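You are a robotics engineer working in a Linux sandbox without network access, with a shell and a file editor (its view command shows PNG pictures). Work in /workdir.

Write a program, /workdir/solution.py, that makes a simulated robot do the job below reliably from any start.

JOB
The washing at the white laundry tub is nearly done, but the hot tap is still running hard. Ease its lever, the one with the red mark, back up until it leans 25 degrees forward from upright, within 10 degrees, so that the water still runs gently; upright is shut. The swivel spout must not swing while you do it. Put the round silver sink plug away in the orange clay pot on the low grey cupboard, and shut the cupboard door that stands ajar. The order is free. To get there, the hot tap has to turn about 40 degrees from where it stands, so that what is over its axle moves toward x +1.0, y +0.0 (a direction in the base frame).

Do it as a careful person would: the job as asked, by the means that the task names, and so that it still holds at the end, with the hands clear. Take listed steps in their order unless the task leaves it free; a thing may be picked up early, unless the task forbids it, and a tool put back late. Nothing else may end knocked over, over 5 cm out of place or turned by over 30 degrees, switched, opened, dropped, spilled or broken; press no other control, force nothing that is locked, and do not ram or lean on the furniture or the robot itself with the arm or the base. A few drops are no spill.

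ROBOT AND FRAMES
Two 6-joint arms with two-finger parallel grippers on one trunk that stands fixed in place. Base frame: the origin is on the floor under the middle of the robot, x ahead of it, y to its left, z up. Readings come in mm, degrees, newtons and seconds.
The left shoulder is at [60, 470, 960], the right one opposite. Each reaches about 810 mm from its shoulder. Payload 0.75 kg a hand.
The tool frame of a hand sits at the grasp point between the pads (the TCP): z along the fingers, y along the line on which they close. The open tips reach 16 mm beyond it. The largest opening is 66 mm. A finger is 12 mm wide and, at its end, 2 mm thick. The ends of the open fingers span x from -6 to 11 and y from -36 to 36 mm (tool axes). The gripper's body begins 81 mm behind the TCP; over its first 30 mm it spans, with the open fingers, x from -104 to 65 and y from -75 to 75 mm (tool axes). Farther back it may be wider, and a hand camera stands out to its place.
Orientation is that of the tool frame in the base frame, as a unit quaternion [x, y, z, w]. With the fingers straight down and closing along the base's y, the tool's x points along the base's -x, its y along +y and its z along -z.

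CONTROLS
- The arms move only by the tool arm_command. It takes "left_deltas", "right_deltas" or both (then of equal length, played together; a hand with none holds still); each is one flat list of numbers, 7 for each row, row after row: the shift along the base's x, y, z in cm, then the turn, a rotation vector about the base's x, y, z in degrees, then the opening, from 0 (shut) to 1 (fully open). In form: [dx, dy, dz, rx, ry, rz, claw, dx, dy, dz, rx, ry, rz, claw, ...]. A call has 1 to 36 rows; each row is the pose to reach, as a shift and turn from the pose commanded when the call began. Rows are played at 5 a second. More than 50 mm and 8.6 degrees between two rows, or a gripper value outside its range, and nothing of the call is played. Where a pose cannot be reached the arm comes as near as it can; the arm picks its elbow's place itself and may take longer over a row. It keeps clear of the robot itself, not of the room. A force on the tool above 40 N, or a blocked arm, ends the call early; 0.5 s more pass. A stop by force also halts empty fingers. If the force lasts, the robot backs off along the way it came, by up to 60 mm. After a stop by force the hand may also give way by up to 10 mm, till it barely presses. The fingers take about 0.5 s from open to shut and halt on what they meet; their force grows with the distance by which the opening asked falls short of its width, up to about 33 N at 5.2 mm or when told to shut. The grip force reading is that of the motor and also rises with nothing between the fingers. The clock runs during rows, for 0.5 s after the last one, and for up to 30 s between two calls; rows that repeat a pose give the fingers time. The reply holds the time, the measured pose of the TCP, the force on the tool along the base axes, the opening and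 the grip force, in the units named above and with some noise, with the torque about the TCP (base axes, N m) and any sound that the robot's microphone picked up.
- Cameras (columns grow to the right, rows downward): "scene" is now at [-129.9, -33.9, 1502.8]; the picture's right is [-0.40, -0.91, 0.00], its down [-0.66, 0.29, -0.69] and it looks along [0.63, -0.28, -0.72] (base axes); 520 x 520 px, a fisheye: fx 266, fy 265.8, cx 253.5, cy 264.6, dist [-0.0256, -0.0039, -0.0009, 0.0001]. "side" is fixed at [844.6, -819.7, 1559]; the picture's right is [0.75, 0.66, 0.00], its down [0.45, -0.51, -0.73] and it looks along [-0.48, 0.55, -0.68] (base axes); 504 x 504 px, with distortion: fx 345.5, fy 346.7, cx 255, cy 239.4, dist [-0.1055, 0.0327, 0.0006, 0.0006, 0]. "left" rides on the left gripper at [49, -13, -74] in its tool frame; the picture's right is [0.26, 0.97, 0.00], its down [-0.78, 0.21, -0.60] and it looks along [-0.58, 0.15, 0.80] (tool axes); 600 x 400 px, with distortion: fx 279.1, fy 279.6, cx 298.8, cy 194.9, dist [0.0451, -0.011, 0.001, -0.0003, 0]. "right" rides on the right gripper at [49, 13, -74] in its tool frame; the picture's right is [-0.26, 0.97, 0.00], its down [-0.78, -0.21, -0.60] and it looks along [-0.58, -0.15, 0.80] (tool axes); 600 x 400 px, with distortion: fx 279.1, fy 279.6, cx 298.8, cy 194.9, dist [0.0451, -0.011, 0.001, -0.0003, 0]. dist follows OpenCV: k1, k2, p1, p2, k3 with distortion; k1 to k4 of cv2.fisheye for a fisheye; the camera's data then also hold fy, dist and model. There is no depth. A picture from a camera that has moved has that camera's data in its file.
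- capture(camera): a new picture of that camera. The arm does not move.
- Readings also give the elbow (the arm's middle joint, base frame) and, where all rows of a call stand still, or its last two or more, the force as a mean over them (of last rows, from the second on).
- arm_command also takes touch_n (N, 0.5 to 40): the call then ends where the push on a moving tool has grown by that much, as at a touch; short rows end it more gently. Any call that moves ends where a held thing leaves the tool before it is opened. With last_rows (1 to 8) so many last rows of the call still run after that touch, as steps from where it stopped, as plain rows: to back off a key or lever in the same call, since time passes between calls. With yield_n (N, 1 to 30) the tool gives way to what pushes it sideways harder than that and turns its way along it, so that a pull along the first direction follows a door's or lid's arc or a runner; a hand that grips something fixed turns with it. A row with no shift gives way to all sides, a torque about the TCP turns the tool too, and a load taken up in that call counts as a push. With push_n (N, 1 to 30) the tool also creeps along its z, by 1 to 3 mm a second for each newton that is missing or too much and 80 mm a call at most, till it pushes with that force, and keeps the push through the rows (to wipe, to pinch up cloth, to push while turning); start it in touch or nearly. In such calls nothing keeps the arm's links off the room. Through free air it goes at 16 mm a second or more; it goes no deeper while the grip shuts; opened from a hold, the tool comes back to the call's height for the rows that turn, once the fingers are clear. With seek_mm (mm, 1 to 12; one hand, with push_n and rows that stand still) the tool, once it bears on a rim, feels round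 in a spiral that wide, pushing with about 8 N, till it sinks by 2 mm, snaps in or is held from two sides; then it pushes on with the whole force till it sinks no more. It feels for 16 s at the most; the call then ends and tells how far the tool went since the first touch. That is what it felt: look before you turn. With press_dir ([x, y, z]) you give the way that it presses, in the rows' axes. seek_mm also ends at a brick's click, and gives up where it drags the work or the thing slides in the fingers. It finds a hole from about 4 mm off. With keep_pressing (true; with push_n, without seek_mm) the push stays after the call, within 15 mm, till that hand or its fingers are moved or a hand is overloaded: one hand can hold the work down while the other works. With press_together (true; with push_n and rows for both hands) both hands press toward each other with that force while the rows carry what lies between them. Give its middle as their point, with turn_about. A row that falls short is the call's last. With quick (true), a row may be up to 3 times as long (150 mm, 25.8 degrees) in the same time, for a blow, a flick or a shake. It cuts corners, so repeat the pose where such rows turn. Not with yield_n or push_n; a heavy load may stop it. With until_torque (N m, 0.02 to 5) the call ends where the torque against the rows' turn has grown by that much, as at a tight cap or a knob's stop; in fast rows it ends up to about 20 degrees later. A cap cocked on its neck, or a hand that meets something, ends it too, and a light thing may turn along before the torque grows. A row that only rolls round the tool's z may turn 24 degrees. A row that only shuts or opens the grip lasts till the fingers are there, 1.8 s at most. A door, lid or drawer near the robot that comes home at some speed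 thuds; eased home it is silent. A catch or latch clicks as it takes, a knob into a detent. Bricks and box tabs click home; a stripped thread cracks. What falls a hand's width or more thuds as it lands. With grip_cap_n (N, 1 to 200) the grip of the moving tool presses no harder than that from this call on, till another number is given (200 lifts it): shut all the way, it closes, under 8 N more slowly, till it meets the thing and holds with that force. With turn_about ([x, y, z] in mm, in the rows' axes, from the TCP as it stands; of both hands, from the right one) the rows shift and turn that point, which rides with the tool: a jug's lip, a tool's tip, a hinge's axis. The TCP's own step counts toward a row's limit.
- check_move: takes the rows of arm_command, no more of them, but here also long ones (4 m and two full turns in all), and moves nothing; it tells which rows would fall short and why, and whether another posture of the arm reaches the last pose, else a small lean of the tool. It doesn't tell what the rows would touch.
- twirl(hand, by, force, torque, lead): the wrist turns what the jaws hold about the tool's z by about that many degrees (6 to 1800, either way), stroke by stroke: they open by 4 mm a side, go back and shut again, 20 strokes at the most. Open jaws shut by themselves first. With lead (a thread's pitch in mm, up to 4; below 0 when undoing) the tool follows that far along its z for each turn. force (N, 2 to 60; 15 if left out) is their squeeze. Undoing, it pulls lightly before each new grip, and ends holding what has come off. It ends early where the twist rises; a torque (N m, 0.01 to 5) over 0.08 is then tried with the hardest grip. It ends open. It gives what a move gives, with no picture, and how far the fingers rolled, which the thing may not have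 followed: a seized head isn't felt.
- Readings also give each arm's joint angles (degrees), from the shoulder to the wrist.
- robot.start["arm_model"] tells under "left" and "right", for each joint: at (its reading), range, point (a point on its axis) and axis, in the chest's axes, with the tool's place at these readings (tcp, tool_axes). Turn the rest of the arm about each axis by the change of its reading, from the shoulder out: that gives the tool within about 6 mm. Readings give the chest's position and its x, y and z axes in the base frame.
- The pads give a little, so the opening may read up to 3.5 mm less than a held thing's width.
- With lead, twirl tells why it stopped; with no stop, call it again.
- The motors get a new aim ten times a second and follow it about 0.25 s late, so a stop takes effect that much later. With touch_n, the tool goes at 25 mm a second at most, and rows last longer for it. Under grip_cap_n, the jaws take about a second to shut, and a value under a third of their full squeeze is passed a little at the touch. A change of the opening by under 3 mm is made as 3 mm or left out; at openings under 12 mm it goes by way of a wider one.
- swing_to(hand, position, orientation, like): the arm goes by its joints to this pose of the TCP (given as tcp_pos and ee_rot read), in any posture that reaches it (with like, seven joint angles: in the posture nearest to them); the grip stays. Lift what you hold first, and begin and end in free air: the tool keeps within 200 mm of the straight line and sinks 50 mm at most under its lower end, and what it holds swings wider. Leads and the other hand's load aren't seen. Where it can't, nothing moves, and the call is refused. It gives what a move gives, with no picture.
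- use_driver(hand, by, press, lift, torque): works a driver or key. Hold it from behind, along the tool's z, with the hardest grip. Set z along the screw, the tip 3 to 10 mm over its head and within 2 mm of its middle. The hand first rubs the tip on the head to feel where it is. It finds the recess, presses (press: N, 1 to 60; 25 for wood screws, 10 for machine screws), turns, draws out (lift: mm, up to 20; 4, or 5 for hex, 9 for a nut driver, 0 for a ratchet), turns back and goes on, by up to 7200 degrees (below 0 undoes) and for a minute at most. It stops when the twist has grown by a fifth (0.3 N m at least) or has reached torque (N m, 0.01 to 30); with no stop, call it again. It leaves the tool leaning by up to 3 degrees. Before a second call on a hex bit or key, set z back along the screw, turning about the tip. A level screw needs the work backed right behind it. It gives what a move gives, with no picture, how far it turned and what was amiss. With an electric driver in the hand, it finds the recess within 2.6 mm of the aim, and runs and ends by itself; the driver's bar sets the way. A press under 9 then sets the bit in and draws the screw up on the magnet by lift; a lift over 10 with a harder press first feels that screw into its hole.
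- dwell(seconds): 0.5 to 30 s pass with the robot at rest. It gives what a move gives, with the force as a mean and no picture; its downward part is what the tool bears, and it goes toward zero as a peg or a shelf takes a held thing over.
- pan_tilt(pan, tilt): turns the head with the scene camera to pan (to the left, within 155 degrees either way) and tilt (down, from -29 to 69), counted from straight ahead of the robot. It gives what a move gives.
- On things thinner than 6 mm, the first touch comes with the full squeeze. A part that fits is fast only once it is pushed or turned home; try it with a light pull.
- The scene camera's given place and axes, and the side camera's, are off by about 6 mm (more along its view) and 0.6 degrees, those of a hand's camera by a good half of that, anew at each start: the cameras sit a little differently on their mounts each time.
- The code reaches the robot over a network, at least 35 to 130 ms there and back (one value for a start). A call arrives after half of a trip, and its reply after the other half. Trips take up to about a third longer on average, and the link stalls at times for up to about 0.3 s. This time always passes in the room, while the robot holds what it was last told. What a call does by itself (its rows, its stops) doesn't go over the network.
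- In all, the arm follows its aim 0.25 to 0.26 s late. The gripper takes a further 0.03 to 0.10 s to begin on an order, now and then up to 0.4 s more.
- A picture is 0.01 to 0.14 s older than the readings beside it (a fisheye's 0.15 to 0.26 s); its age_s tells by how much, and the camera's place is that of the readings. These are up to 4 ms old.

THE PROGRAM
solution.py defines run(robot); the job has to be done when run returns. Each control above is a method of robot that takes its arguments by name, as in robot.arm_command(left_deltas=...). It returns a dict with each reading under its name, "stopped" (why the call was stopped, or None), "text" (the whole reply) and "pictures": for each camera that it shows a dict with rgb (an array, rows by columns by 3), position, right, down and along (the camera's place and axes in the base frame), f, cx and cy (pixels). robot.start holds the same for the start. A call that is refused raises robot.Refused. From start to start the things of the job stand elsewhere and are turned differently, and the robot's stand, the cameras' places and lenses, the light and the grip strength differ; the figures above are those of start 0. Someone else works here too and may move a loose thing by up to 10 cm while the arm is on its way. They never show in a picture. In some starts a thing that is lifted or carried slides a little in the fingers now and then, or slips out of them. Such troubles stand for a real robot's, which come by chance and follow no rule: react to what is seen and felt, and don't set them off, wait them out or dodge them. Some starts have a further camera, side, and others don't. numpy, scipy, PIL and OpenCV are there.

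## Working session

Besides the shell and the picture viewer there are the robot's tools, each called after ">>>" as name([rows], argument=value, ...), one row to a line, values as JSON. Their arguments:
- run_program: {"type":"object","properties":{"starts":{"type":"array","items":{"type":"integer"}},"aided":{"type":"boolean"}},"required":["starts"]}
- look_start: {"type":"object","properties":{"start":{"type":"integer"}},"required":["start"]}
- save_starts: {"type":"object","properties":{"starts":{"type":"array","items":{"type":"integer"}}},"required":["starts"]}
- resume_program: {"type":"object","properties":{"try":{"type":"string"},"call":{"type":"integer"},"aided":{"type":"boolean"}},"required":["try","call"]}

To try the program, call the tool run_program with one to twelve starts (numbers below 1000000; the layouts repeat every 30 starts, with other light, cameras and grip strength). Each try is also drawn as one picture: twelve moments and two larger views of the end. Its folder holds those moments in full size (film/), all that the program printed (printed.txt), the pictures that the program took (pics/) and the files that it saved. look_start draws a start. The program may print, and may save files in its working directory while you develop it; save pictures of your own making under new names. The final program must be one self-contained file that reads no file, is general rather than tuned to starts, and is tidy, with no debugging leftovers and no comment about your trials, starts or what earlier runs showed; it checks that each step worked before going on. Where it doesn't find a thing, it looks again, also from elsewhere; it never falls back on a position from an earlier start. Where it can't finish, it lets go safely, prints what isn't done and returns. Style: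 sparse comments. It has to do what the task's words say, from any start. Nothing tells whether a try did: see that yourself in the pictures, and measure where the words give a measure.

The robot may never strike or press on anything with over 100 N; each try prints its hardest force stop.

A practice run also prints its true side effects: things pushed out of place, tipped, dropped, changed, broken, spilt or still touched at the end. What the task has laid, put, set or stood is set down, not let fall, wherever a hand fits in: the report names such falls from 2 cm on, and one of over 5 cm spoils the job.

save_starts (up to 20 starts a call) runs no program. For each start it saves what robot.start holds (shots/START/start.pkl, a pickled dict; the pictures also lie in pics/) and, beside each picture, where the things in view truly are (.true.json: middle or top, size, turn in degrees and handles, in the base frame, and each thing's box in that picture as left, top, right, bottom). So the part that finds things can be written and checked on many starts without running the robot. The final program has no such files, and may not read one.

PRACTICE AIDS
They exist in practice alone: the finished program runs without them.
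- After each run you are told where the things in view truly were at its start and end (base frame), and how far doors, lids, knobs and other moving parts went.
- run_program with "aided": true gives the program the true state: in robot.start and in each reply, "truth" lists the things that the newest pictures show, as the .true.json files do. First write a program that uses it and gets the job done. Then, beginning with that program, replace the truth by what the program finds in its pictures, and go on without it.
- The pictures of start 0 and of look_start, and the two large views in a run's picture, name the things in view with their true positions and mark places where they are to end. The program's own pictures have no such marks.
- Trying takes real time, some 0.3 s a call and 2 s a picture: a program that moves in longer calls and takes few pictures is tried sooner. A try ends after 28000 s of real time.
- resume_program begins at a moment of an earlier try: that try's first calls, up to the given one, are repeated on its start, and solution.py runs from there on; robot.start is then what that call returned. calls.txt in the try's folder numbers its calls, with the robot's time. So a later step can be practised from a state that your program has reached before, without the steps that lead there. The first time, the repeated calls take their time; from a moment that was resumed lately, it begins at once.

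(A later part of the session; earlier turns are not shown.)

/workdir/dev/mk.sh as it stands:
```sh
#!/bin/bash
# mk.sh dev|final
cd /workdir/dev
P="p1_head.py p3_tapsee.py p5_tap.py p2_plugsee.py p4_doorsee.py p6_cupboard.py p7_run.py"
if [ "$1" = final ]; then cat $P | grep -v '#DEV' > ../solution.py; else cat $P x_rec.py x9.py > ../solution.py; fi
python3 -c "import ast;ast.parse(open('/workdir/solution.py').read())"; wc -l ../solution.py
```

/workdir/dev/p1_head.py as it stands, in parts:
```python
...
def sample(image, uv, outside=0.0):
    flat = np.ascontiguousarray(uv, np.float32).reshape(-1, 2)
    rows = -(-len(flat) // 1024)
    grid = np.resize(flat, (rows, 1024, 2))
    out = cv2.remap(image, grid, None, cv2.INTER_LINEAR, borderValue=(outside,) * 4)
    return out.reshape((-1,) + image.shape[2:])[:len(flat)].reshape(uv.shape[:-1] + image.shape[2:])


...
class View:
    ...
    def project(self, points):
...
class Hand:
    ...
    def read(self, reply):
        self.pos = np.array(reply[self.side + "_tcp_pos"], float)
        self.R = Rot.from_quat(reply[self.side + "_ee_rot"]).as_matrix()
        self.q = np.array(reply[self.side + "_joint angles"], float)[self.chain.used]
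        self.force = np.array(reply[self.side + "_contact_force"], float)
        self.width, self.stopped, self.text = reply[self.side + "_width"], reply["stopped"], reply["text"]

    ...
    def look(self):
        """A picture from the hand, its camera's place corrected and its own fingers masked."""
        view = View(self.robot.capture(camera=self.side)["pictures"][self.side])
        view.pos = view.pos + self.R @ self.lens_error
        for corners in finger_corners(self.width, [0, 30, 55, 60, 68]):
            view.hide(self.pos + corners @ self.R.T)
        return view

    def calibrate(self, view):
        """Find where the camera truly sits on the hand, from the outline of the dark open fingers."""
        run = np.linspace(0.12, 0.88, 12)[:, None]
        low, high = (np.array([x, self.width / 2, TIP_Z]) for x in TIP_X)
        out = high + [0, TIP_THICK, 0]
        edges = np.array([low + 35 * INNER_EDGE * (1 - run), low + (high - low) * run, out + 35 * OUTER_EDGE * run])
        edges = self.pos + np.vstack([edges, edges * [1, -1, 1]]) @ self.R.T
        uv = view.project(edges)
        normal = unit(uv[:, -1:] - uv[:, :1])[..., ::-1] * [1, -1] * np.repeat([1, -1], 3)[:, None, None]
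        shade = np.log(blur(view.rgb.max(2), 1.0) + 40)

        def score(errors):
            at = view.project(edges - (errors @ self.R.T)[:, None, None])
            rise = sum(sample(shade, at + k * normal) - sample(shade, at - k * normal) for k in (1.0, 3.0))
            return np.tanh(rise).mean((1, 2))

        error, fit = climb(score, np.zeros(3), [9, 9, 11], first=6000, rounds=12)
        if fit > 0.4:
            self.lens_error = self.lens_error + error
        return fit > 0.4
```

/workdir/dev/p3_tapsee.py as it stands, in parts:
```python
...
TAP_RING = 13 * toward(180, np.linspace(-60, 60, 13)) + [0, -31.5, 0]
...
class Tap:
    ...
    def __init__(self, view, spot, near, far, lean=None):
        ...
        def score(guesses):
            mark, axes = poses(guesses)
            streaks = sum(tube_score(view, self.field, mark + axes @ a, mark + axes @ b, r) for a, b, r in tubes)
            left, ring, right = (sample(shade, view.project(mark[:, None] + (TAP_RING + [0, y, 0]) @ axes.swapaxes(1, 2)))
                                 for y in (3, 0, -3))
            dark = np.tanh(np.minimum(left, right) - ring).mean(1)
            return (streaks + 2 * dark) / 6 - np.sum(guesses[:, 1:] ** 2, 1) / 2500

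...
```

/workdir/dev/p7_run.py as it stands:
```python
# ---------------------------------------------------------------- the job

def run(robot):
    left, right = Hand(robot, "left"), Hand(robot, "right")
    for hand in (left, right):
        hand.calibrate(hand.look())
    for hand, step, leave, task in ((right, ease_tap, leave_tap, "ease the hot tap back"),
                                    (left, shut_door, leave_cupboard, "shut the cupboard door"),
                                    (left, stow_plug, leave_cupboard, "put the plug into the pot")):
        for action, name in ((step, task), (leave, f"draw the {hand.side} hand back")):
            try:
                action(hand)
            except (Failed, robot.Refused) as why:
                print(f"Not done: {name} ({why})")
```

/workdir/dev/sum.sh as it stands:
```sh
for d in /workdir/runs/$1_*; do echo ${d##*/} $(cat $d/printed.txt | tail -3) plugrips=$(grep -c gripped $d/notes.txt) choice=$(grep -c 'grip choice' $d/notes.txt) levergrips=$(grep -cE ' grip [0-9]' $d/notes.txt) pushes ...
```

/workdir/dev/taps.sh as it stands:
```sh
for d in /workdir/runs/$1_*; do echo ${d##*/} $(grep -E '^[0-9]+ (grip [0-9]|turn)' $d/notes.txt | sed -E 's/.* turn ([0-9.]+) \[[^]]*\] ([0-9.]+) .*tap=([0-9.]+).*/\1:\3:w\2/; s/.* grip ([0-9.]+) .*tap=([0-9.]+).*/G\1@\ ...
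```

>>> run_program(starts=[42,43,44,45,46,47,48,49,31,33,35,60], aided=true)

```text
start 42: the program ran to its end; ended at 111 s after 77 calls; force stops 0; side effects: none; picture: runs/020_start42/film.png
truly, at the start (base frame, mm): hot tap middle [815.0, -466.0, 919.0], turned to 65.0 degrees (shut 0.0, open 85.0); plug middle [629.0, 133.0, 813.0], turned 28.0 degrees; clay pot middle [586.0, 10.0, 858.0], turned -180.0 degrees; right low cupboard door middle [391.0, -4.0, 441.0], turned to 25.0 degrees (shut 0.0, open 108.0); tap spout middle [756.0, -530.0, 1130.0], turned to 0.0 degrees (shut 0.0, open 60.0); sponge middle [586.0, -100.0, 816.0]
truly, at the end (base frame, mm): hot tap middle [826.0, -466.0, 929.0], turned to 24.4 degrees (shut 0.0, open 85.0); plug middle [586.0, 11.0, 821.0], turned 25.0 degrees; clay pot middle [586.0, 10.0, 858.0], turned -180.0 degrees; right low cupboard door middle [476.0, 11.0, 441.0], turned to -0.0 degrees (shut 0.0, open 108.0); tap spout middle [756.0, -530.0, 1130.0], turned to 0.0 degrees (shut 0.0, open 60.0); sponge middle [586.0, -100.0, 816.0]
truly, parts that move: hot tap turns from 0 (shut) to 85 (open) degrees: 65 at the start, 24.4 to 65.1 on the way, 24.4 at the end; right low cupboard door turns from 0 (shut) to 108 (open) degrees: 25 at the start, -0 to 25 on the way, -0 at the end; tap spout turns from 0 (shut) to 60 (open) degrees: 0 at the start, 0 to 0 on the way, 0 at the end; cold tap turns from 0 (shut) to 85 (open) degrees: 0 at the start, 0 to 0 on the way, 0 at the end

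start 43: the program ran to its end; ended at 140 s after 96 calls; force stops 0; side effects: none; picture: runs/020_start43/film.png
truly, at the start (base frame, mm): hot tap middle [815.0, -416.0, 919.0], turned to 65.0 degrees (shut 0.0, open 85.0); plug middle [525.0, 200.0, 813.0], turned 47.0 degrees; clay pot middle [531.0, 60.0, 858.0], turned -180.0 degrees; right low cupboard door middle [391.0, 46.0, 441.0], turned to 25.0 degrees (shut 0.0, open 108.0); tap spout middle [756.0, -480.0, 1130.0], turned to 0.0 degrees (shut 0.0, open 60.0); sponge middle [531.0, -50.0, 816.0]
truly, at the end (base frame, mm): hot tap middle [826.0, -416.0, 929.0], turned to 23.5 degrees (shut 0.0, open 85.0); plug middle [531.0, 60.0, 821.0], turned 24.0 degrees; clay pot middle [531.0, 60.0, 858.0], turned -180.0 degrees; right low cupboard door middle [476.0, 61.0, 441.0], turned to 0.0 degrees (shut 0.0, open 108.0); tap spout middle [756.0, -480.0, 1130.0], turned to 0.0 degrees (shut 0.0, open 60.0); sponge middle [531.0, -50.0, 816.0]
truly, parts that move: hot tap turns from 0 (shut) to 85 (open) degrees: 65 at the start, 23.5 to 65 on the way, 23.5 at the end; right low cupboard door turns from 0 (shut) to 108 (open) degrees: 25 at the start, 0 to 25 on the way, 0 at the end; tap spout turns from 0 (shut) to 60 (open) degrees: 0 at the start, 0 to 0 on the way, 0 at the end; cold tap turns from 0 (shut) to 85 (open) degrees: 0 at the start, 0 to 0 on the way, 0 at the end

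start 44: the program ran to its end; ended at 108 s after 71 calls; force stops 0; side effects: none; picture: runs/020_start44/film.png
truly, at the start (base frame, mm): hot tap middle [815.0, -416.0, 919.0], turned to 65.0 degrees (shut 0.0, open 85.0); plug middle [602.0, 172.0, 813.0], turned -88.0 degrees; clay pot middle [618.0, 60.0, 858.0], turned -180.0 degrees; right low cupboard door middle [391.0, 46.0, 441.0], turned to 25.0 degrees (shut 0.0, open 108.0); tap spout middle [756.0, -480.0, 1130.0], turned to 0.0 degrees (shut 0.0, open 60.0)
truly, at the end (base frame, mm): hot tap middle [824.0, -416.0, 928.0], turned to 27.8 degrees (shut 0.0, open 85.0); plug middle [617.0, 60.0, 821.0], turned -94.0 degrees; clay pot middle [618.0, 60.0, 858.0], turned 180.0 degrees; right low cupboard door middle [476.0, 61.0, 441.0], turned to 0.0 degrees (shut 0.0, open 108.0); tap spout middle [756.0, -480.0, 1130.0], turned to 0.0 degrees (shut 0.0, open 60.0); sponge middle [618.0, -50.0, 816.0]
truly, parts that move: hot tap turns from 0 (shut) to 85 (open) degrees: 65 at the start, 27.8 to 65 on the way, 27.8 at the end; right low cupboard door turns from 0 (shut) to 108 (open) degrees: 25 at the start, 0 to 25 on the way, 0 at the end; tap spout turns from 0 (shut) to 60 (open) degrees: 0 at the start, 0 to 0 on the way, 0 at the end; cold tap turns from 0 (shut) to 85 (open) degrees: 0 at the start, 0 to 0 on the way, 0 at the end; left low cupboard door turns from 0 (shut) to 108 (open) degrees: 0 at the start, 0 to 0 on the way, 0 at the end

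start 45: the program ran to its end; ended at 107 s after 71 calls; force stops 0; side effects: none; picture: runs/020_start45/film.png
truly, at the start (base frame, mm): hot tap middle [815.0, -417.0, 919.0], turned to 65.0 degrees (shut 0.0, open 85.0); plug middle [571.0, 183.0, 813.0], turned -114.0 degrees; clay pot middle [549.0, 60.0, 858.0], turned 180.0 degrees; right low cupboard door middle [391.0, 46.0, 441.0], turned to 25.0 degrees (shut 0.0, open 108.0); tap spout middle [756.0, -480.0, 1130.0], turned to 0.0 degrees (shut 0.0, open 60.0); sponge middle [549.0, -50.0, 816.0]
truly, at the end (base frame, mm): hot tap middle [826.0, -417.0, 929.0], turned to 22.9 degrees (shut 0.0, open 85.0); plug middle [549.0, 60.0, 821.0], turned -123.0 degrees; clay pot middle [549.0, 60.0, 858.0], turned 180.0 degrees; right low cupboard door middle [476.0, 61.0, 441.0], turned to 0.0 degrees (shut 0.0, open 108.0); tap spout middle [756.0, -480.0, 1130.0], turned to 0.0 degrees (shut 0.0, open 60.0); sponge middle [549.0, -50.0, 816.0]
truly, parts that move: hot tap turns from 0 (shut) to 85 (open) degrees: 65 at the start, 22.9 to 65 on the way, 22.9 at the end; right low cupboard door turns from 0 (shut) to 108 (open) degrees: 25 at the start, 0 to 25 on the way, 0 at the end; tap spout turns from 0 (shut) to 60 (open) degrees: 0 at the start, 0 to 0 on the way, 0 at the end; cold tap turns from 0 (shut) to 85 (open) degrees: 0 at the start, 0 to 0 on the way, 0 at the end

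start 46: the program ran to its end; ended at 119 s after 80 calls; force stops 0; side effects: none; picture: runs/020_start46/film.png
truly, at the start (base frame, mm): hot tap middle [815.0, -416.0, 919.0], turned to 65.0 degrees (shut 0.0, open 85.0); plug middle [618.0, 193.0, 813.0], turned 58.0 degrees; clay pot middle [602.0, 60.0, 858.0], turned -180.0 degrees; right low cupboard door middle [391.0, 46.0, 441.0], turned to 25.0 degrees (shut 0.0, open 108.0); tap spout middle [756.0, -480.0, 1130.0], turned to 0.0 degrees (shut 0.0, open 60.0)
truly, at the end (base frame, mm): hot tap middle [825.0, -416.0, 929.0], turned to 24.6 degrees (shut 0.0, open 85.0); plug middle [602.0, 60.0, 821.0], turned 51.0 degrees; clay pot middle [602.0, 60.0, 858.0], turned 180.0 degrees; right low cupboard door middle [476.0, 61.0, 441.0], turned to -0.0 degrees (shut 0.0, open 108.0); tap spout middle [756.0, -480.0, 1130.0], turned to 0.0 degrees (shut 0.0, open 60.0); sponge middle [602.0, -50.0, 816.0]
truly, parts that move: hot tap turns from 0 (shut) to 85 (open) degrees: 65 at the start, 24.6 to 65 on the way, 24.6 at the end; right low cupboard door turns from 0 (shut) to 108 (open) degrees: 25 at the start, -0 to 25 on the way, -0 at the end; tap spout turns from 0 (shut) to 60 (open) degrees: 0 at the start, 0 to 0 on the way, 0 at the end; cold tap turns from 0 (shut) to 85 (open) degrees: 0 at the start, 0 to 0 on the way, 0 at the end

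start 47: the program ran to its end; ended at 106 s after 73 calls; force stops 0; side effects: none; picture: runs/020_start47/film.png
truly, at the start (base frame, mm): hot tap middle [815.0, -416.0, 919.0], turned to 65.0 degrees (shut 0.0, open 85.0); plug middle [561.0, 206.0, 813.0], turned -141.0 degrees; clay pot middle [533.0, 60.0, 858.0], turned -180.0 degrees; right low cupboard door middle [391.0, 46.0, 441.0], turned to 25.0 degrees (shut 0.0, open 108.0); tap spout middle [756.0, -480.0, 1130.0], turned to 0.0 degrees (shut 0.0, open 60.0); sponge middle [533.0, -50.0, 816.0]
truly, at the end (base frame, mm): hot tap middle [825.0, -416.0, 929.0], turned to 25.7 degrees (shut 0.0, open 85.0); plug middle [532.0, 63.0, 821.0], turned -157.0 degrees; clay pot middle [533.0, 62.0, 858.0], turned 178.0 degrees; right low cupboard door middle [476.0, 61.0, 441.0], turned to 0.0 degrees (shut 0.0, open 108.0); tap spout middle [756.0, -480.0, 1130.0], turned to 0.0 degrees (shut 0.0, open 60.0); sponge middle [533.0, -50.0, 816.0]
truly, parts that move: hot tap turns from 0 (shut) to 85 (open) degrees: 65 at the start, 25.7 to 65 on the way, 25.7 at the end; right low cupboard door turns from 0 (shut) to 108 (open) degrees: 25 at the start, 0 to 25 on the way, 0 at the end; tap spout turns from 0 (shut) to 60 (open) degrees: 0 at the start, 0 to 0 on the way, 0 at the end; cold tap turns from 0 (shut) to 85 (open) degrees: 0 at the start, 0 to 0 on the way, 0 at the end; left low cupboard door turns from 0 (shut) to 108 (open) degrees: 0 at the start, 0 to 0 on the way, 0 at the end

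start 48: the program ran to its end; ended at 106 s after 71 calls; force stops 0; side effects: none; picture: runs/020_start48/film.png
truly, at the start (base frame, mm): hot tap middle [815.0, -416.0, 919.0], turned to 65.0 degrees (shut 0.0, open 85.0); plug middle [527.0, 188.0, 813.0], turned 71.0 degrees; clay pot middle [618.0, 60.0, 858.0], turned -180.0 degrees; right low cupboard door middle [391.0, 46.0, 441.0], turned to 25.0 degrees (shut 0.0, open 108.0); tap spout middle [756.0, -480.0, 1130.0], turned to 0.0 degrees (shut 0.0, open 60.0)
truly, at the end (base frame, mm): hot tap middle [826.0, -416.0, 929.0], turned to 22.7 degrees (shut 0.0, open 85.0); plug middle [617.0, 61.0, 821.0], turned 59.0 degrees; clay pot middle [618.0, 60.0, 858.0], turned -180.0 degrees; right low cupboard door middle [476.0, 61.0, 441.0], turned to 0.0 degrees (shut 0.0, open 108.0); tap spout middle [756.0, -480.0, 1130.0], turned to 0.0 degrees (shut 0.0, open 60.0)
truly, parts that move: hot tap turns from 0 (shut) to 85 (open) degrees: 65 at the start, 22.7 to 65 on the way, 22.7 at the end; right low cupboard door turns from 0 (shut) to 108 (open) degrees: 25 at the start, 0 to 25 on the way, 0 at the end; tap spout turns from 0 (shut) to 60 (open) degrees: 0 at the start, 0 to 0 on the way, 0 at the end; cold tap turns from 0 (shut) to 85 (open) degrees: 0 at the start, 0 to 0 on the way, 0 at the end

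start 49: the program ran to its end; ended at 114 s after 74 calls; force stops 0; side effects: none; picture: runs/020_start49/film.png
truly, at the start (base frame, mm): hot tap middle [815.0, -367.0, 919.0], turned to 65.0 degrees (shut 0.0, open 85.0); plug middle [571.0, 270.0, 813.0], turned 96.0 degrees; clay pot middle [547.0, 110.0, 858.0], turned 180.0 degrees; right low cupboard door middle [391.0, 96.0, 441.0], turned to 25.0 degrees (shut 0.0, open 108.0); tap spout middle [756.0, -430.0, 1130.0], turned to 0.0 degrees (shut 0.0, open 60.0); sponge middle [547.0, 0.0, 816.0]
truly, at the end (base frame, mm): hot tap middle [826.0, -367.0, 929.0], turned to 22.1 degrees (shut 0.0, open 85.0); plug middle [547.0, 110.0, 821.0], turned 79.0 degrees; clay pot middle [547.0, 110.0, 858.0], turned 180.0 degrees; right low cupboard door middle [476.0, 111.0, 441.0], turned to -0.0 degrees (shut 0.0, open 108.0); tap spout middle [756.0, -430.0, 1130.0], turned to 0.0 degrees (shut 0.0, open 60.0); sponge middle [547.0, 0.0, 816.0]
truly, parts that move: hot tap turns from 0 (shut) to 85 (open) degrees: 65 at the start, 22.1 to 65 on the way, 22.1 at the end; right low cupboard door turns from 0 (shut) to 108 (open) degrees: 25 at the start, 0 to 25 on the way, -0 at the end; tap spout turns from 0 (shut) to 60 (open) degrees: 0 at the start, 0 to 0 on the way, 0 at the end; cold tap turns from 0 (shut) to 85 (open) degrees: 0 at the start, 0 to 0 on the way, 0 at the end

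start 31: the program ran to its end; ended at 119 s after 83 calls; force stops 0; side effects: none; picture: runs/020_start31/film.png
truly, at the start (base frame, mm): hot tap middle [815.0, -467.0, 919.0], turned to 65.0 degrees (shut 0.0, open 85.0); plug middle [513.0, 110.0, 813.0], turned 87.0 degrees; clay pot middle [634.0, 10.0, 858.0], turned 180.0 degrees; right low cupboard door middle [391.0, -4.0, 441.0], turned to 25.0 degrees (shut 0.0, open 108.0); tap spout middle [756.0, -530.0, 1130.0], turned to 0.0 degrees (shut 0.0, open 60.0)
truly, at the end (base frame, mm): hot tap middle [826.0, -467.0, 929.0], turned to 23.9 degrees (shut 0.0, open 85.0); plug middle [634.0, 10.0, 821.0], turned 92.0 degrees; clay pot middle [634.0, 10.0, 858.0], turned -180.0 degrees; right low cupboard door middle [476.0, 11.0, 441.0], turned to 0.0 degrees (shut 0.0, open 108.0); tap spout middle [756.0, -530.0, 1130.0], turned to 0.0 degrees (shut 0.0, open 60.0)
truly, parts that move: hot tap turns from 0 (shut) to 85 (open) degrees: 65 at the start, 23.9 to 65 on the way, 23.9 at the end; right low cupboard door turns from 0 (shut) to 108 (open) degrees: 25 at the start, 0 to 25 on the way, 0 at the end; tap spout turns from 0 (shut) to 60 (open) degrees: 0 at the start, 0 to 0 on the way, 0 at the end; cold tap turns from 0 (shut) to 85 (open) degrees: 0 at the start, 0 to 0 on the way, 0 at the end; left low cupboard door turns from 0 (shut) to 108 (open) degrees: 0 at the start, 0 to 0 on the way, 0 at the end

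start 33: the program ran to its end; ended at 118 s after 80 calls; force stops 0; side effects: none; picture: runs/020_start33/film.png
truly, at the start (base frame, mm): hot tap middle [815.0, -416.0, 919.0], turned to 65.0 degrees (shut 0.0, open 85.0); plug middle [562.0, 185.0, 813.0], turned -149.0 degrees; clay pot middle [626.0, 60.0, 858.0], turned -180.0 degrees; right low cupboard door middle [391.0, 46.0, 441.0], turned to 25.0 degrees (shut 0.0, open 108.0); tap spout middle [756.0, -480.0, 1130.0], turned to 0.0 degrees (shut 0.0, open 60.0)
truly, at the end (base frame, mm): hot tap middle [826.0, -416.0, 929.0], turned to 21.7 degrees (shut 0.0, open 85.0); plug middle [626.0, 61.0, 821.0], turned -155.0 degrees; clay pot middle [625.0, 62.0, 858.0], turned 178.0 degrees; right low cupboard door middle [476.0, 61.0, 441.0], turned to 0.0 degrees (shut 0.0, open 108.0); tap spout middle [756.0, -480.0, 1130.0], turned to 0.0 degrees (shut 0.0, open 60.0)
truly, parts that move: hot tap turns from 0 (shut) to 85 (open) degrees: 65 at the start, 21.7 to 65 on the way, 21.7 at the end; right low cupboard door turns from 0 (shut) to 108 (open) degrees: 25 at the start, 0 to 25 on the way, 0 at the end; tap spout turns from 0 (shut) to 60 (open) degrees: 0 at the start, 0 to 0 on the way, 0 at the end; cold tap turns from 0 (shut) to 85 (open) degrees: 0 at the start, 0 to 0 on the way, 0 at the end

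start 35: the program ran to its end; ended at 156 s after 111 calls; force stops 0; side effects: none; picture: runs/020_start35/film.png
truly, at the start (base frame, mm): hot tap middle [815.0, -467.0, 919.0], turned to 65.0 degrees (shut 0.0, open 85.0); plug middle [556.0, 146.0, 813.0], turned 98.0 degrees; clay pot middle [584.0, 19.0, 858.0], turned -174.0 degrees; right low cupboard door middle [391.0, -4.0, 441.0], turned to 25.0 degrees (shut 0.0, open 108.0); tap spout middle [756.0, -530.0, 1130.0], turned to 0.0 degrees (shut 0.0, open 60.0); sponge middle [570.0, -137.0, 816.0]
truly, at the end (base frame, mm): hot tap middle [827.0, -467.0, 929.0], turned to 20.8 degrees (shut 0.0, open 85.0); plug middle [585.0, 20.0, 821.0], turned 92.0 degrees; clay pot middle [584.0, 20.0, 858.0], turned -176.0 degrees; right low cupboard door middle [476.0, 11.0, 441.0], turned to 0.0 degrees (shut 0.0, open 108.0); tap spout middle [756.0, -530.0, 1130.0], turned to 0.0 degrees (shut 0.0, open 60.0); sponge middle [570.0, -137.0, 816.0]
truly, parts that move: hot tap turns from 0 (shut) to 85 (open) degrees: 65 at the start, 20.8 to 65 on the way, 20.8 at the end; right low cupboard door turns from 0 (shut) to 108 (open) degrees: 25 at the start, 0 to 25 on the way, 0 at the end; tap spout turns from 0 (shut) to 60 (open) degrees: 0 at the start, 0 to 0 on the way, 0 at the end; cold tap turns from 0 (shut) to 85 (open) degrees: 0 at the start, 0 to 0 on the way, 0 at the end; left low cupboard door turns from 0 (shut) to 108 (open) degrees: 0 at the start, 0 to 0 on the way, 0 at the end

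start 60: the program ran to its end; ended at 108 s after 73 calls; force stops 0; side effects: none; picture: runs/020_start60/film.png
truly, at the start (base frame, mm): hot tap middle [815.0, -416.0, 919.0], turned to 65.0 degrees (shut 0.0, open 85.0); plug middle [646.0, 213.0, 813.0], turned -54.0 degrees; clay pot middle [614.0, 60.0, 858.0], turned -180.0 degrees; right low cupboard door middle [391.0, 46.0, 441.0], turned to 25.0 degrees (shut 0.0, open 108.0); tap spout middle [756.0, -480.0, 1130.0], turned to 0.0 degrees (shut 0.0, open 60.0)
truly, at the end (base frame, mm): hot tap middle [826.0, -416.0, 929.0], turned to 23.2 degrees (shut 0.0, open 85.0); plug middle [614.0, 62.0, 821.0], turned -65.0 degrees; clay pot middle [613.0, 62.0, 858.0], turned 178.0 degrees; right low cupboard door middle [476.0, 61.0, 441.0], turned to 0.0 degrees (shut 0.0, open 108.0); tap spout middle [756.0, -480.0, 1130.0], turned to 0.0 degrees (shut 0.0, open 60.0); sponge middle [614.0, -50.0, 816.0]
truly, parts that move: hot tap turns from 0 (shut) to 85 (open) degrees: 65 at the start, 23.2 to 65.1 on the way, 23.2 at the end; right low cupboard door turns from 0 (shut) to 108 (open) degrees: 25 at the start, 0 to 25 on the way, 0 at the end; tap spout turns from 0 (shut) to 60 (open) degrees: 0 at the start, 0 to 0 on the way, 0 at the end; cold tap turns from 0 (shut) to 85 (open) degrees: 0 at the start, 0 to 0 on the way, 0 at the end
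```

```bash
cd /workdir/dev; bash sum.sh 020; bash taps.sh 020
```

```text
020_start31 plugrips=1 choice=2 levergrips=1 pushes=1 checks=0.71 0
020_start33 plugrips=1 choice=2 levergrips=1 pushes=1 checks=0.77 0
020_start35 plugrips=2 choice=5 levergrips=1 pushes=1 checks=0.0 0.0 0.71 1
020_start42 plugrips=1 choice=2 levergrips=1 pushes=1 checks=0.73 0
020_start43 plugrips=2 choice=2 levergrips=1 pushes=1 checks=0.0 0.0 0.71 1
020_start44 plugrips=1 choice=1 levergrips=1 pushes=1 checks=0.74 0
020_start45 plugrips=1 choice=1 levergrips=1 pushes=1 checks=0.73 0
020_start46 plugrips=1 choice=2 levergrips=1 pushes=1 checks=0.69 0
020_start47 plugrips=1 choice=1 levergrips=1 pushes=1 checks=0.73 0
020_start48 plugrips=1 choice=1 levergrips=1 pushes=1 checks=0.71 0
020_start49 plugrips=1 choice=1 levergrips=1 pushes=1 checks=0.79 0
020_start60 plugrips=1 choice=1 levergrips=1 pushes=1 checks=0.73 0
020_start31 G13.2@65.0 61.8:60.9:w13.2 52.7:52.3:w13.0 42.3:42.2:w13.0 34.1:34.0:w13.0 23.9:24.0:w13.0 | 22.8 vs 23.9
020_start33 G12.5@65.0 58.0:56.6:w12.5 46.3:45.2:w12.5 35.7:33.9:w12.3 24.1:21.8:w12.2 | 22.3 vs 21.7
020_start35 G12.9@65.0 61.9:59.1:w12.9 51.5:48.9:w12.9 40.3:37.5:w12.9 30.0:26.7:w12.9 24.4:20.9:w12.9 | 21.2 vs 20.8
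020_start42 G13.2@65.1 61.0:59.2:w13.0 51.2:49.5:w12.8 41.3:39.8:w12.8 30.7:29.7:w12.8 25.7:24.5:w13.0 | 21.7 vs 24.4
020_start43 G12.9@65.0 60.3:59.9:w12.9 51.1:51.4:w12.9 40.6:40.7:w12.9 30.0:29.7:w13.3 23.6:23.5:w13.7 | 23.9 vs 23.5
020_start44 G13.3@65.0 58.5:58.9:w13.2 47.8:49.1:w13.0 36.3:37.8:w13.0 26.4:27.8:w13.0 | 27.6 vs 27.8
020_start45 G12.9@65.0 60.1:57.8:w12.9 49.2:47.3:w12.9 37.2:35.1:w12.9 25.8:23.0:w12.9 | 24.4 vs 22.9
020_start46 G13.7@65.0 58.7:58.6:w13.4 49.9:49.8:w13.3 40.3:40.4:w12.9 29.5:29.9:w12.9 24.4:24.6:w12.9 | 24.4 vs 24.6
020_start47 G13.2@65.0 59.2:58.9:w13.1 48.3:48.4:w13.0 37.8:38.7:w13.0 28.0:29.1:w13.0 24.3:25.7:w13.1 | 26. vs 25.7
020_start48 G13.0@65.0 58.2:57.0:w13.0 47.4:46.1:w13.0 37.2:36.0:w13.0 27.2:25.2:w13.0 24.9:22.7:w13.0 | 22.8 vs 22.7
020_start49 G13.2@65.0 61.4:58.8:w13.2 51.6:49.3:w13.2 41.4:39.5:w12.9 31.5:29.1:w12.9 24.5:22.2:w12.9 | 20.1 vs 22.1
020_start60 G13.2@65.1 62.5:58.6:w13.2 52.1:49.5:w12.8 42.0:40.0:w12.8 31.2:30.1:w12.8 23.8:23.2:w13.2 | 24.4 vs 23.2
```

```bash
cd /workdir/runs; for s in 35 43; do echo == $s; sed -n '/survey the plug/,$p' 020_start$s/notes.txt | grep -vE '^[0-9]+ pot ' | sed -E 's/tap=[0-9.]+ door=[-0-9.]+ //; s/(carry \[[^]]*\] \[[^]]*\] [0-9.]+) \[[^]]*\] \[[^]]*\]/\1/; s/(approach [0-9]+ \[[^]]*\] (None|\[[^]]*\]) -?[0-9]+) .*\|/\1 |/; s/ pot=.*//; s/; the commanded.*one//' | cut -c1-170; done
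```

```text
== 35
47 survey the plug [606.8 50.1 806. ] [578.5 182. 806. ] | plug=[556. 146. 813.] 
47 grip choice (33.4, 12, 52) | plug=[556. 146. 813.] 
49 approach 110 [558.2 148.3 796.6] [585. 21.9 796.6] 36 | plug=[556. 146. 813.] 
49 grip choice (33.4, 12, 52) | plug=[556. 146. 813.] 
51 approach 110 [558. 148.1 797.1] [586.2 21. 797.1] 41 | plug=[556. 146. 813.] 
53 approach 50 [556.8 145.4 796.5] [586.4 16.3 796.5] 43 | plug=[556. 146. 813.] 
55 approach 18 [556. 142. 797.1] [583.4 13.7 797.1] 41 | plug=[556. 146. 813.] 
57 approach 0 [555.6 140.5 796.8] None 40 | plug=[556. 146. 813.] 
59 approach 0 [555.5 139.8 797.2] None 40 | plug=[556. 146. 813.] 
62 gripped 19.4 | plug=[557. 146. 814.] 
63 carry [555.5 139.8 930.2] [ -0.2 0.3 -70.8] 0.0 stopped in row 6 (left hand): the held thing left the tool | plug=[553. 144. 813.] 
69 check [584.8 15.8 797.2] 0.0 False | plug=[553. 144. 813.] 
71 check [585.1 16.6 797.2] 0.0 False | plug=[553. 144. 813.] 
73 survey the plug None [571.3 182.1 797.2] | plug=[553. 144. 813.] 
73 grip choice (33.4, 12, 52) | plug=[553. 144. 813.] 
75 approach 110 [555.3 146.4 797.3] [583.3 23.4 797.3] 34 | plug=[553. 144. 813.] 
75 grip choice (33.4, 12, 52) | plug=[553. 144. 813.] 
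77 approach 110 [555.2 146.3 798.3] [579. 23.9 798.3] 35 | plug=[553. 144. 813.] 
79 approach 50 [554.4 144. 797.3] [589.6 12.3 797.3] 49 | plug=[553. 144. 813.] 
81 approach 18 [602.6 111.8 795.3] None -4 | plug=[602. 116. 813.] 
82 grip choice (32.75, -25, 52) | plug=[602. 116. 813.] 
84 approach 110 [596.2 121.3 790.1] [580.6 18.4 790.1] 31 | plug=[602. 116. 813.] 
86 approach 50 [595.3 117.2 789.6] [579.6 14.9 789.6] 30 | plug=[602. 116. 813.] 
88 approach 18 [595.3 112.6 790.7] None 26 | plug=[602. 116. 813.] 
90 approach 0 [595.7 110.7 791.7] None 24 | plug=[602. 116. 813.] 
92 approach 0 [595.7 110. 791.8] None 23 | plug=[602. 116. 813.] 
96 gripped 19.0 | plug=[603. 116. 815.] 
97 carry [598.1 124.3 924.8] [-0.5 0.2 -2.2] 19.0 None | plug=[603. 128. 942.]/1 
99 carry [579.6 14.9 924.8] [ 0.9 -0.1 1.8] 19.0 None | plug=[585.  17. 940.]/2 
101 carry [580.2 17.8 894.8] [ 0.1 -1.5 0.4] 19.0 None | plug=[586.  20. 909.]/2 
103 carry [580.7 16. 871.8] [ 0. -0.5 1.1] 19.0 None | plug=[586.  19. 887.]/2 
110 check [579.5 19.2 791.8] 0.7192045338292855 True | plug=[585.  20. 821.] 
== 43
46 survey the plug [533. 59.2 799.8] [532.6 201.6 799.8] | plug=[525. 200. 813.] 
46 grip choice (33.0, -12, 64) | plug=[525. 200. 813.] 
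48 approach 110 [527. 204.1 795.5] [528.5 63.3 795.5] 48 | plug=[525. 200. 813.] 
50 approach 50 [526.3 203. 796.5] [528.6 63.6 796.5] 47 | plug=[525. 200. 813.] 
52 approach 18 [525.8 201.7 797.3] [526.9 63.3 797.3] 45 | plug=[525. 200. 813.] 
54 approach 0 [525.5 200.9 797.9] None 45 | plug=[525. 200. 813.] 
57 approach 0 [525.4 200.8 797.8] None 45 | plug=[525. 200. 813.] 
59 gripped 19.9 | plug=[525. 200. 814.] 
60 carry [525.4 200.8 930.8] [ -1. 1. -27.8] 0.0 stopped in row 10 (left hand): the held thing left the tool | plug=[518. 202. 813.] 
65 check [533. 62.6 797.8] 0.0 False | plug=[518. 202. 813.] 
67 check [534.4 62.6 797.8] 0.0 False | plug=[518. 202. 813.] 
69 survey the plug [523.9 61.7 800.5] [519.6 205.4 800.5] | plug=[518. 202. 813.] 
69 grip choice (33.4, -12, 70) | plug=[518. 202. 813.] 
71 approach 110 [519.5 205.9 795.9] [529.9 64.6 795.9] 45 | plug=[518. 202. 813.] 
73 approach 50 [518.9 205. 797. ] [528.9 64. 797. ] 45 | plug=[518. 202. 813.] 
75 approach 18 [518.4 204.2 797.6] [525.9 59.2 797.6] 47 | plug=[518. 202. 813.] 
77 approach 0 [518.1 203.8 797.9] None 47 | plug=[518. 202. 813.] 
79 approach 0 [517.9 203.2 798.2] None 47 | plug=[518. 202. 813.] 
81 gripped 19.1 | plug=[516. 201. 814.]/1 
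82 carry [517.9 203.2 931.2] [-0.1 1.3 -1.7] 19.1 None | plug=[516. 205. 945.]/1 
83 carry [525.9 59.2 931.2] [-1.1 2.3 -0.8] 19.1 None | plug=[522.  63. 946.]/1 
85 carry [533.1 61.5 901.2] [ 0.9 -0.9 -0.5] 19.1 None | plug=[531.  62. 916.]/2 
89 carry [533.2 61.9 862.2] [ 1.8 -1.1 -0.3] 19.1 None | plug=[532.  62. 877.]/2 
95 check [533.3 63.1 798.2] 0.7196566109922539 True | plug=[531.  60. 821.] 
```

```bash
cd /workdir/dev; python3 - <<'E'
s=open('p1_head.py').read()
s=s.replace("""    def calibrate(self, view):
        \"\"\"Find where the camera truly sits on the hand, from the outline of the dark open fingers.\"\"\"
        run =""","""    def calibrate(self):
        \"\"\"Find where the camera truly sits on the hand, from the outline of the dark open fingers.\"\"\"
        view = self.look()
        run =""")
s=s.replace("""            self.lens_error = self.lens_error + error
        return fit > 0.4
""","""            self.lens_error = self.lens_error + error
""")
open('p1_head.py','w').write(s)
s=open('p7_run.py').read()
s=s.replace("hand.calibrate(hand.look())","hand.calibrate()")
open('p7_run.py','w').write(s)
s=open('p3_tapsee.py').read()
s=s.replace("""            left, ring, right = (sample(shade, view.project(mark[:, None] + (TAP_RING + [0, y, 0]) @ axes.swapaxes(1, 2)))
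                                 for y in (3, 0, -3))
""","""            arcs = (mark[:, None] + (TAP_RING + [0, y, 0]) @ axes.swapaxes(1, 2) for y in (3, 0, -3))
            left, ring, right = (sample(shade, view.project(arc)) for arc in arcs)
""")
open('p3_tapsee.py','w').write(s)
E
./mk.sh final; cd ..; awk 'length>120{print FILENAME": "FNR": "length}' solution.py; grep -nE 'note\(|dbg|DEV|pickle|open\(|truth|print\(|votes =' solution.py; python3 -m pyflakes solution.py 2>&1 | head; python3 - <<'E'
import re,ast
s=open('/workdir/solution.py').read()
t=ast.parse(s)
names=set()
for n in ast.walk(t):
    if isinstance(n,(ast.FunctionDef,ast.ClassDef)): names.add(n.name)
    if isinstance(n,ast.Name) and isinstance(n.ctx,ast.Store): names.add(n.id)
    if isinstance(n,ast.Attribute) and isinstance(n.ctx,ast.Store): names.add(n.attr)
print([n for n in names if len(re.findall(r'\b'+n+r'\b',s))<2])
print(re.findall(r'self\.force|hand\.force|\.fisheye',s))
E
grep -n '#' solution.py | grep -v -- '-----'
```

```text
960 ../solution.py
3:The arms' readings are a few degrees off the truth, so every target is measured by the camera of the
572:    votes = 0
576:        votes = np.maximum(votes, cv2.filter2D(gx * weight, -1, ring * x) + cv2.filter2D(gy * weight, -1, ring * y))
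577:    peaks = np.argwhere((votes == cv2.dilate(votes, np.ones((15, 15)))) & (votes > 0.5))
637:        votes = np.tanh(20 * contrast(lambda *mm: np.array([np.roll(flat, -d // 2, 0) for d in mm]))) - 0.35
960:                print(f"Not done: {name} ({why})")
python3.13: No module named pyflakes
[]
['.fisheye', '.fisheye', '.fisheye', '.fisheye', 'self.force']
158:# A finger's tip in tool axes, from the pad's middle line outward, and how its edges run back from there.
301:# The tap's tubes (two ends and a radius) and its black ring, measured from the red mark on the hot lever's axle.
433:        # The wrist rises as the lever does: a shoulder that slid forward would add its friction to the force reading.
```

```bash
cd /workdir/dev; sed -i 's/^\(        self.force = np.array.*\)$/\1  #DEV/' p1_head.py; sed -i "s/The arms' readings are a few degrees off the truth, so every/The arms' pose readings are off by a few degrees, so every/" p1_head.py; ./mk.sh final; head -8 ../solution.py; grep -c force ../solution.py; cp ../solution.py final_v1.py
```

```text
959 ../solution.py
"""Ease the hot tap back, shut the cupboard door, and put the sink plug into the clay pot.

The arms' pose readings are off by a few degrees, so every target is measured by the camera of the
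hand that is to touch it, again and again as the hand comes nearer. Units are mm, degrees and newtons.
"""
import cv2
import numpy as np
from scipy.optimize import least_squares
2
```

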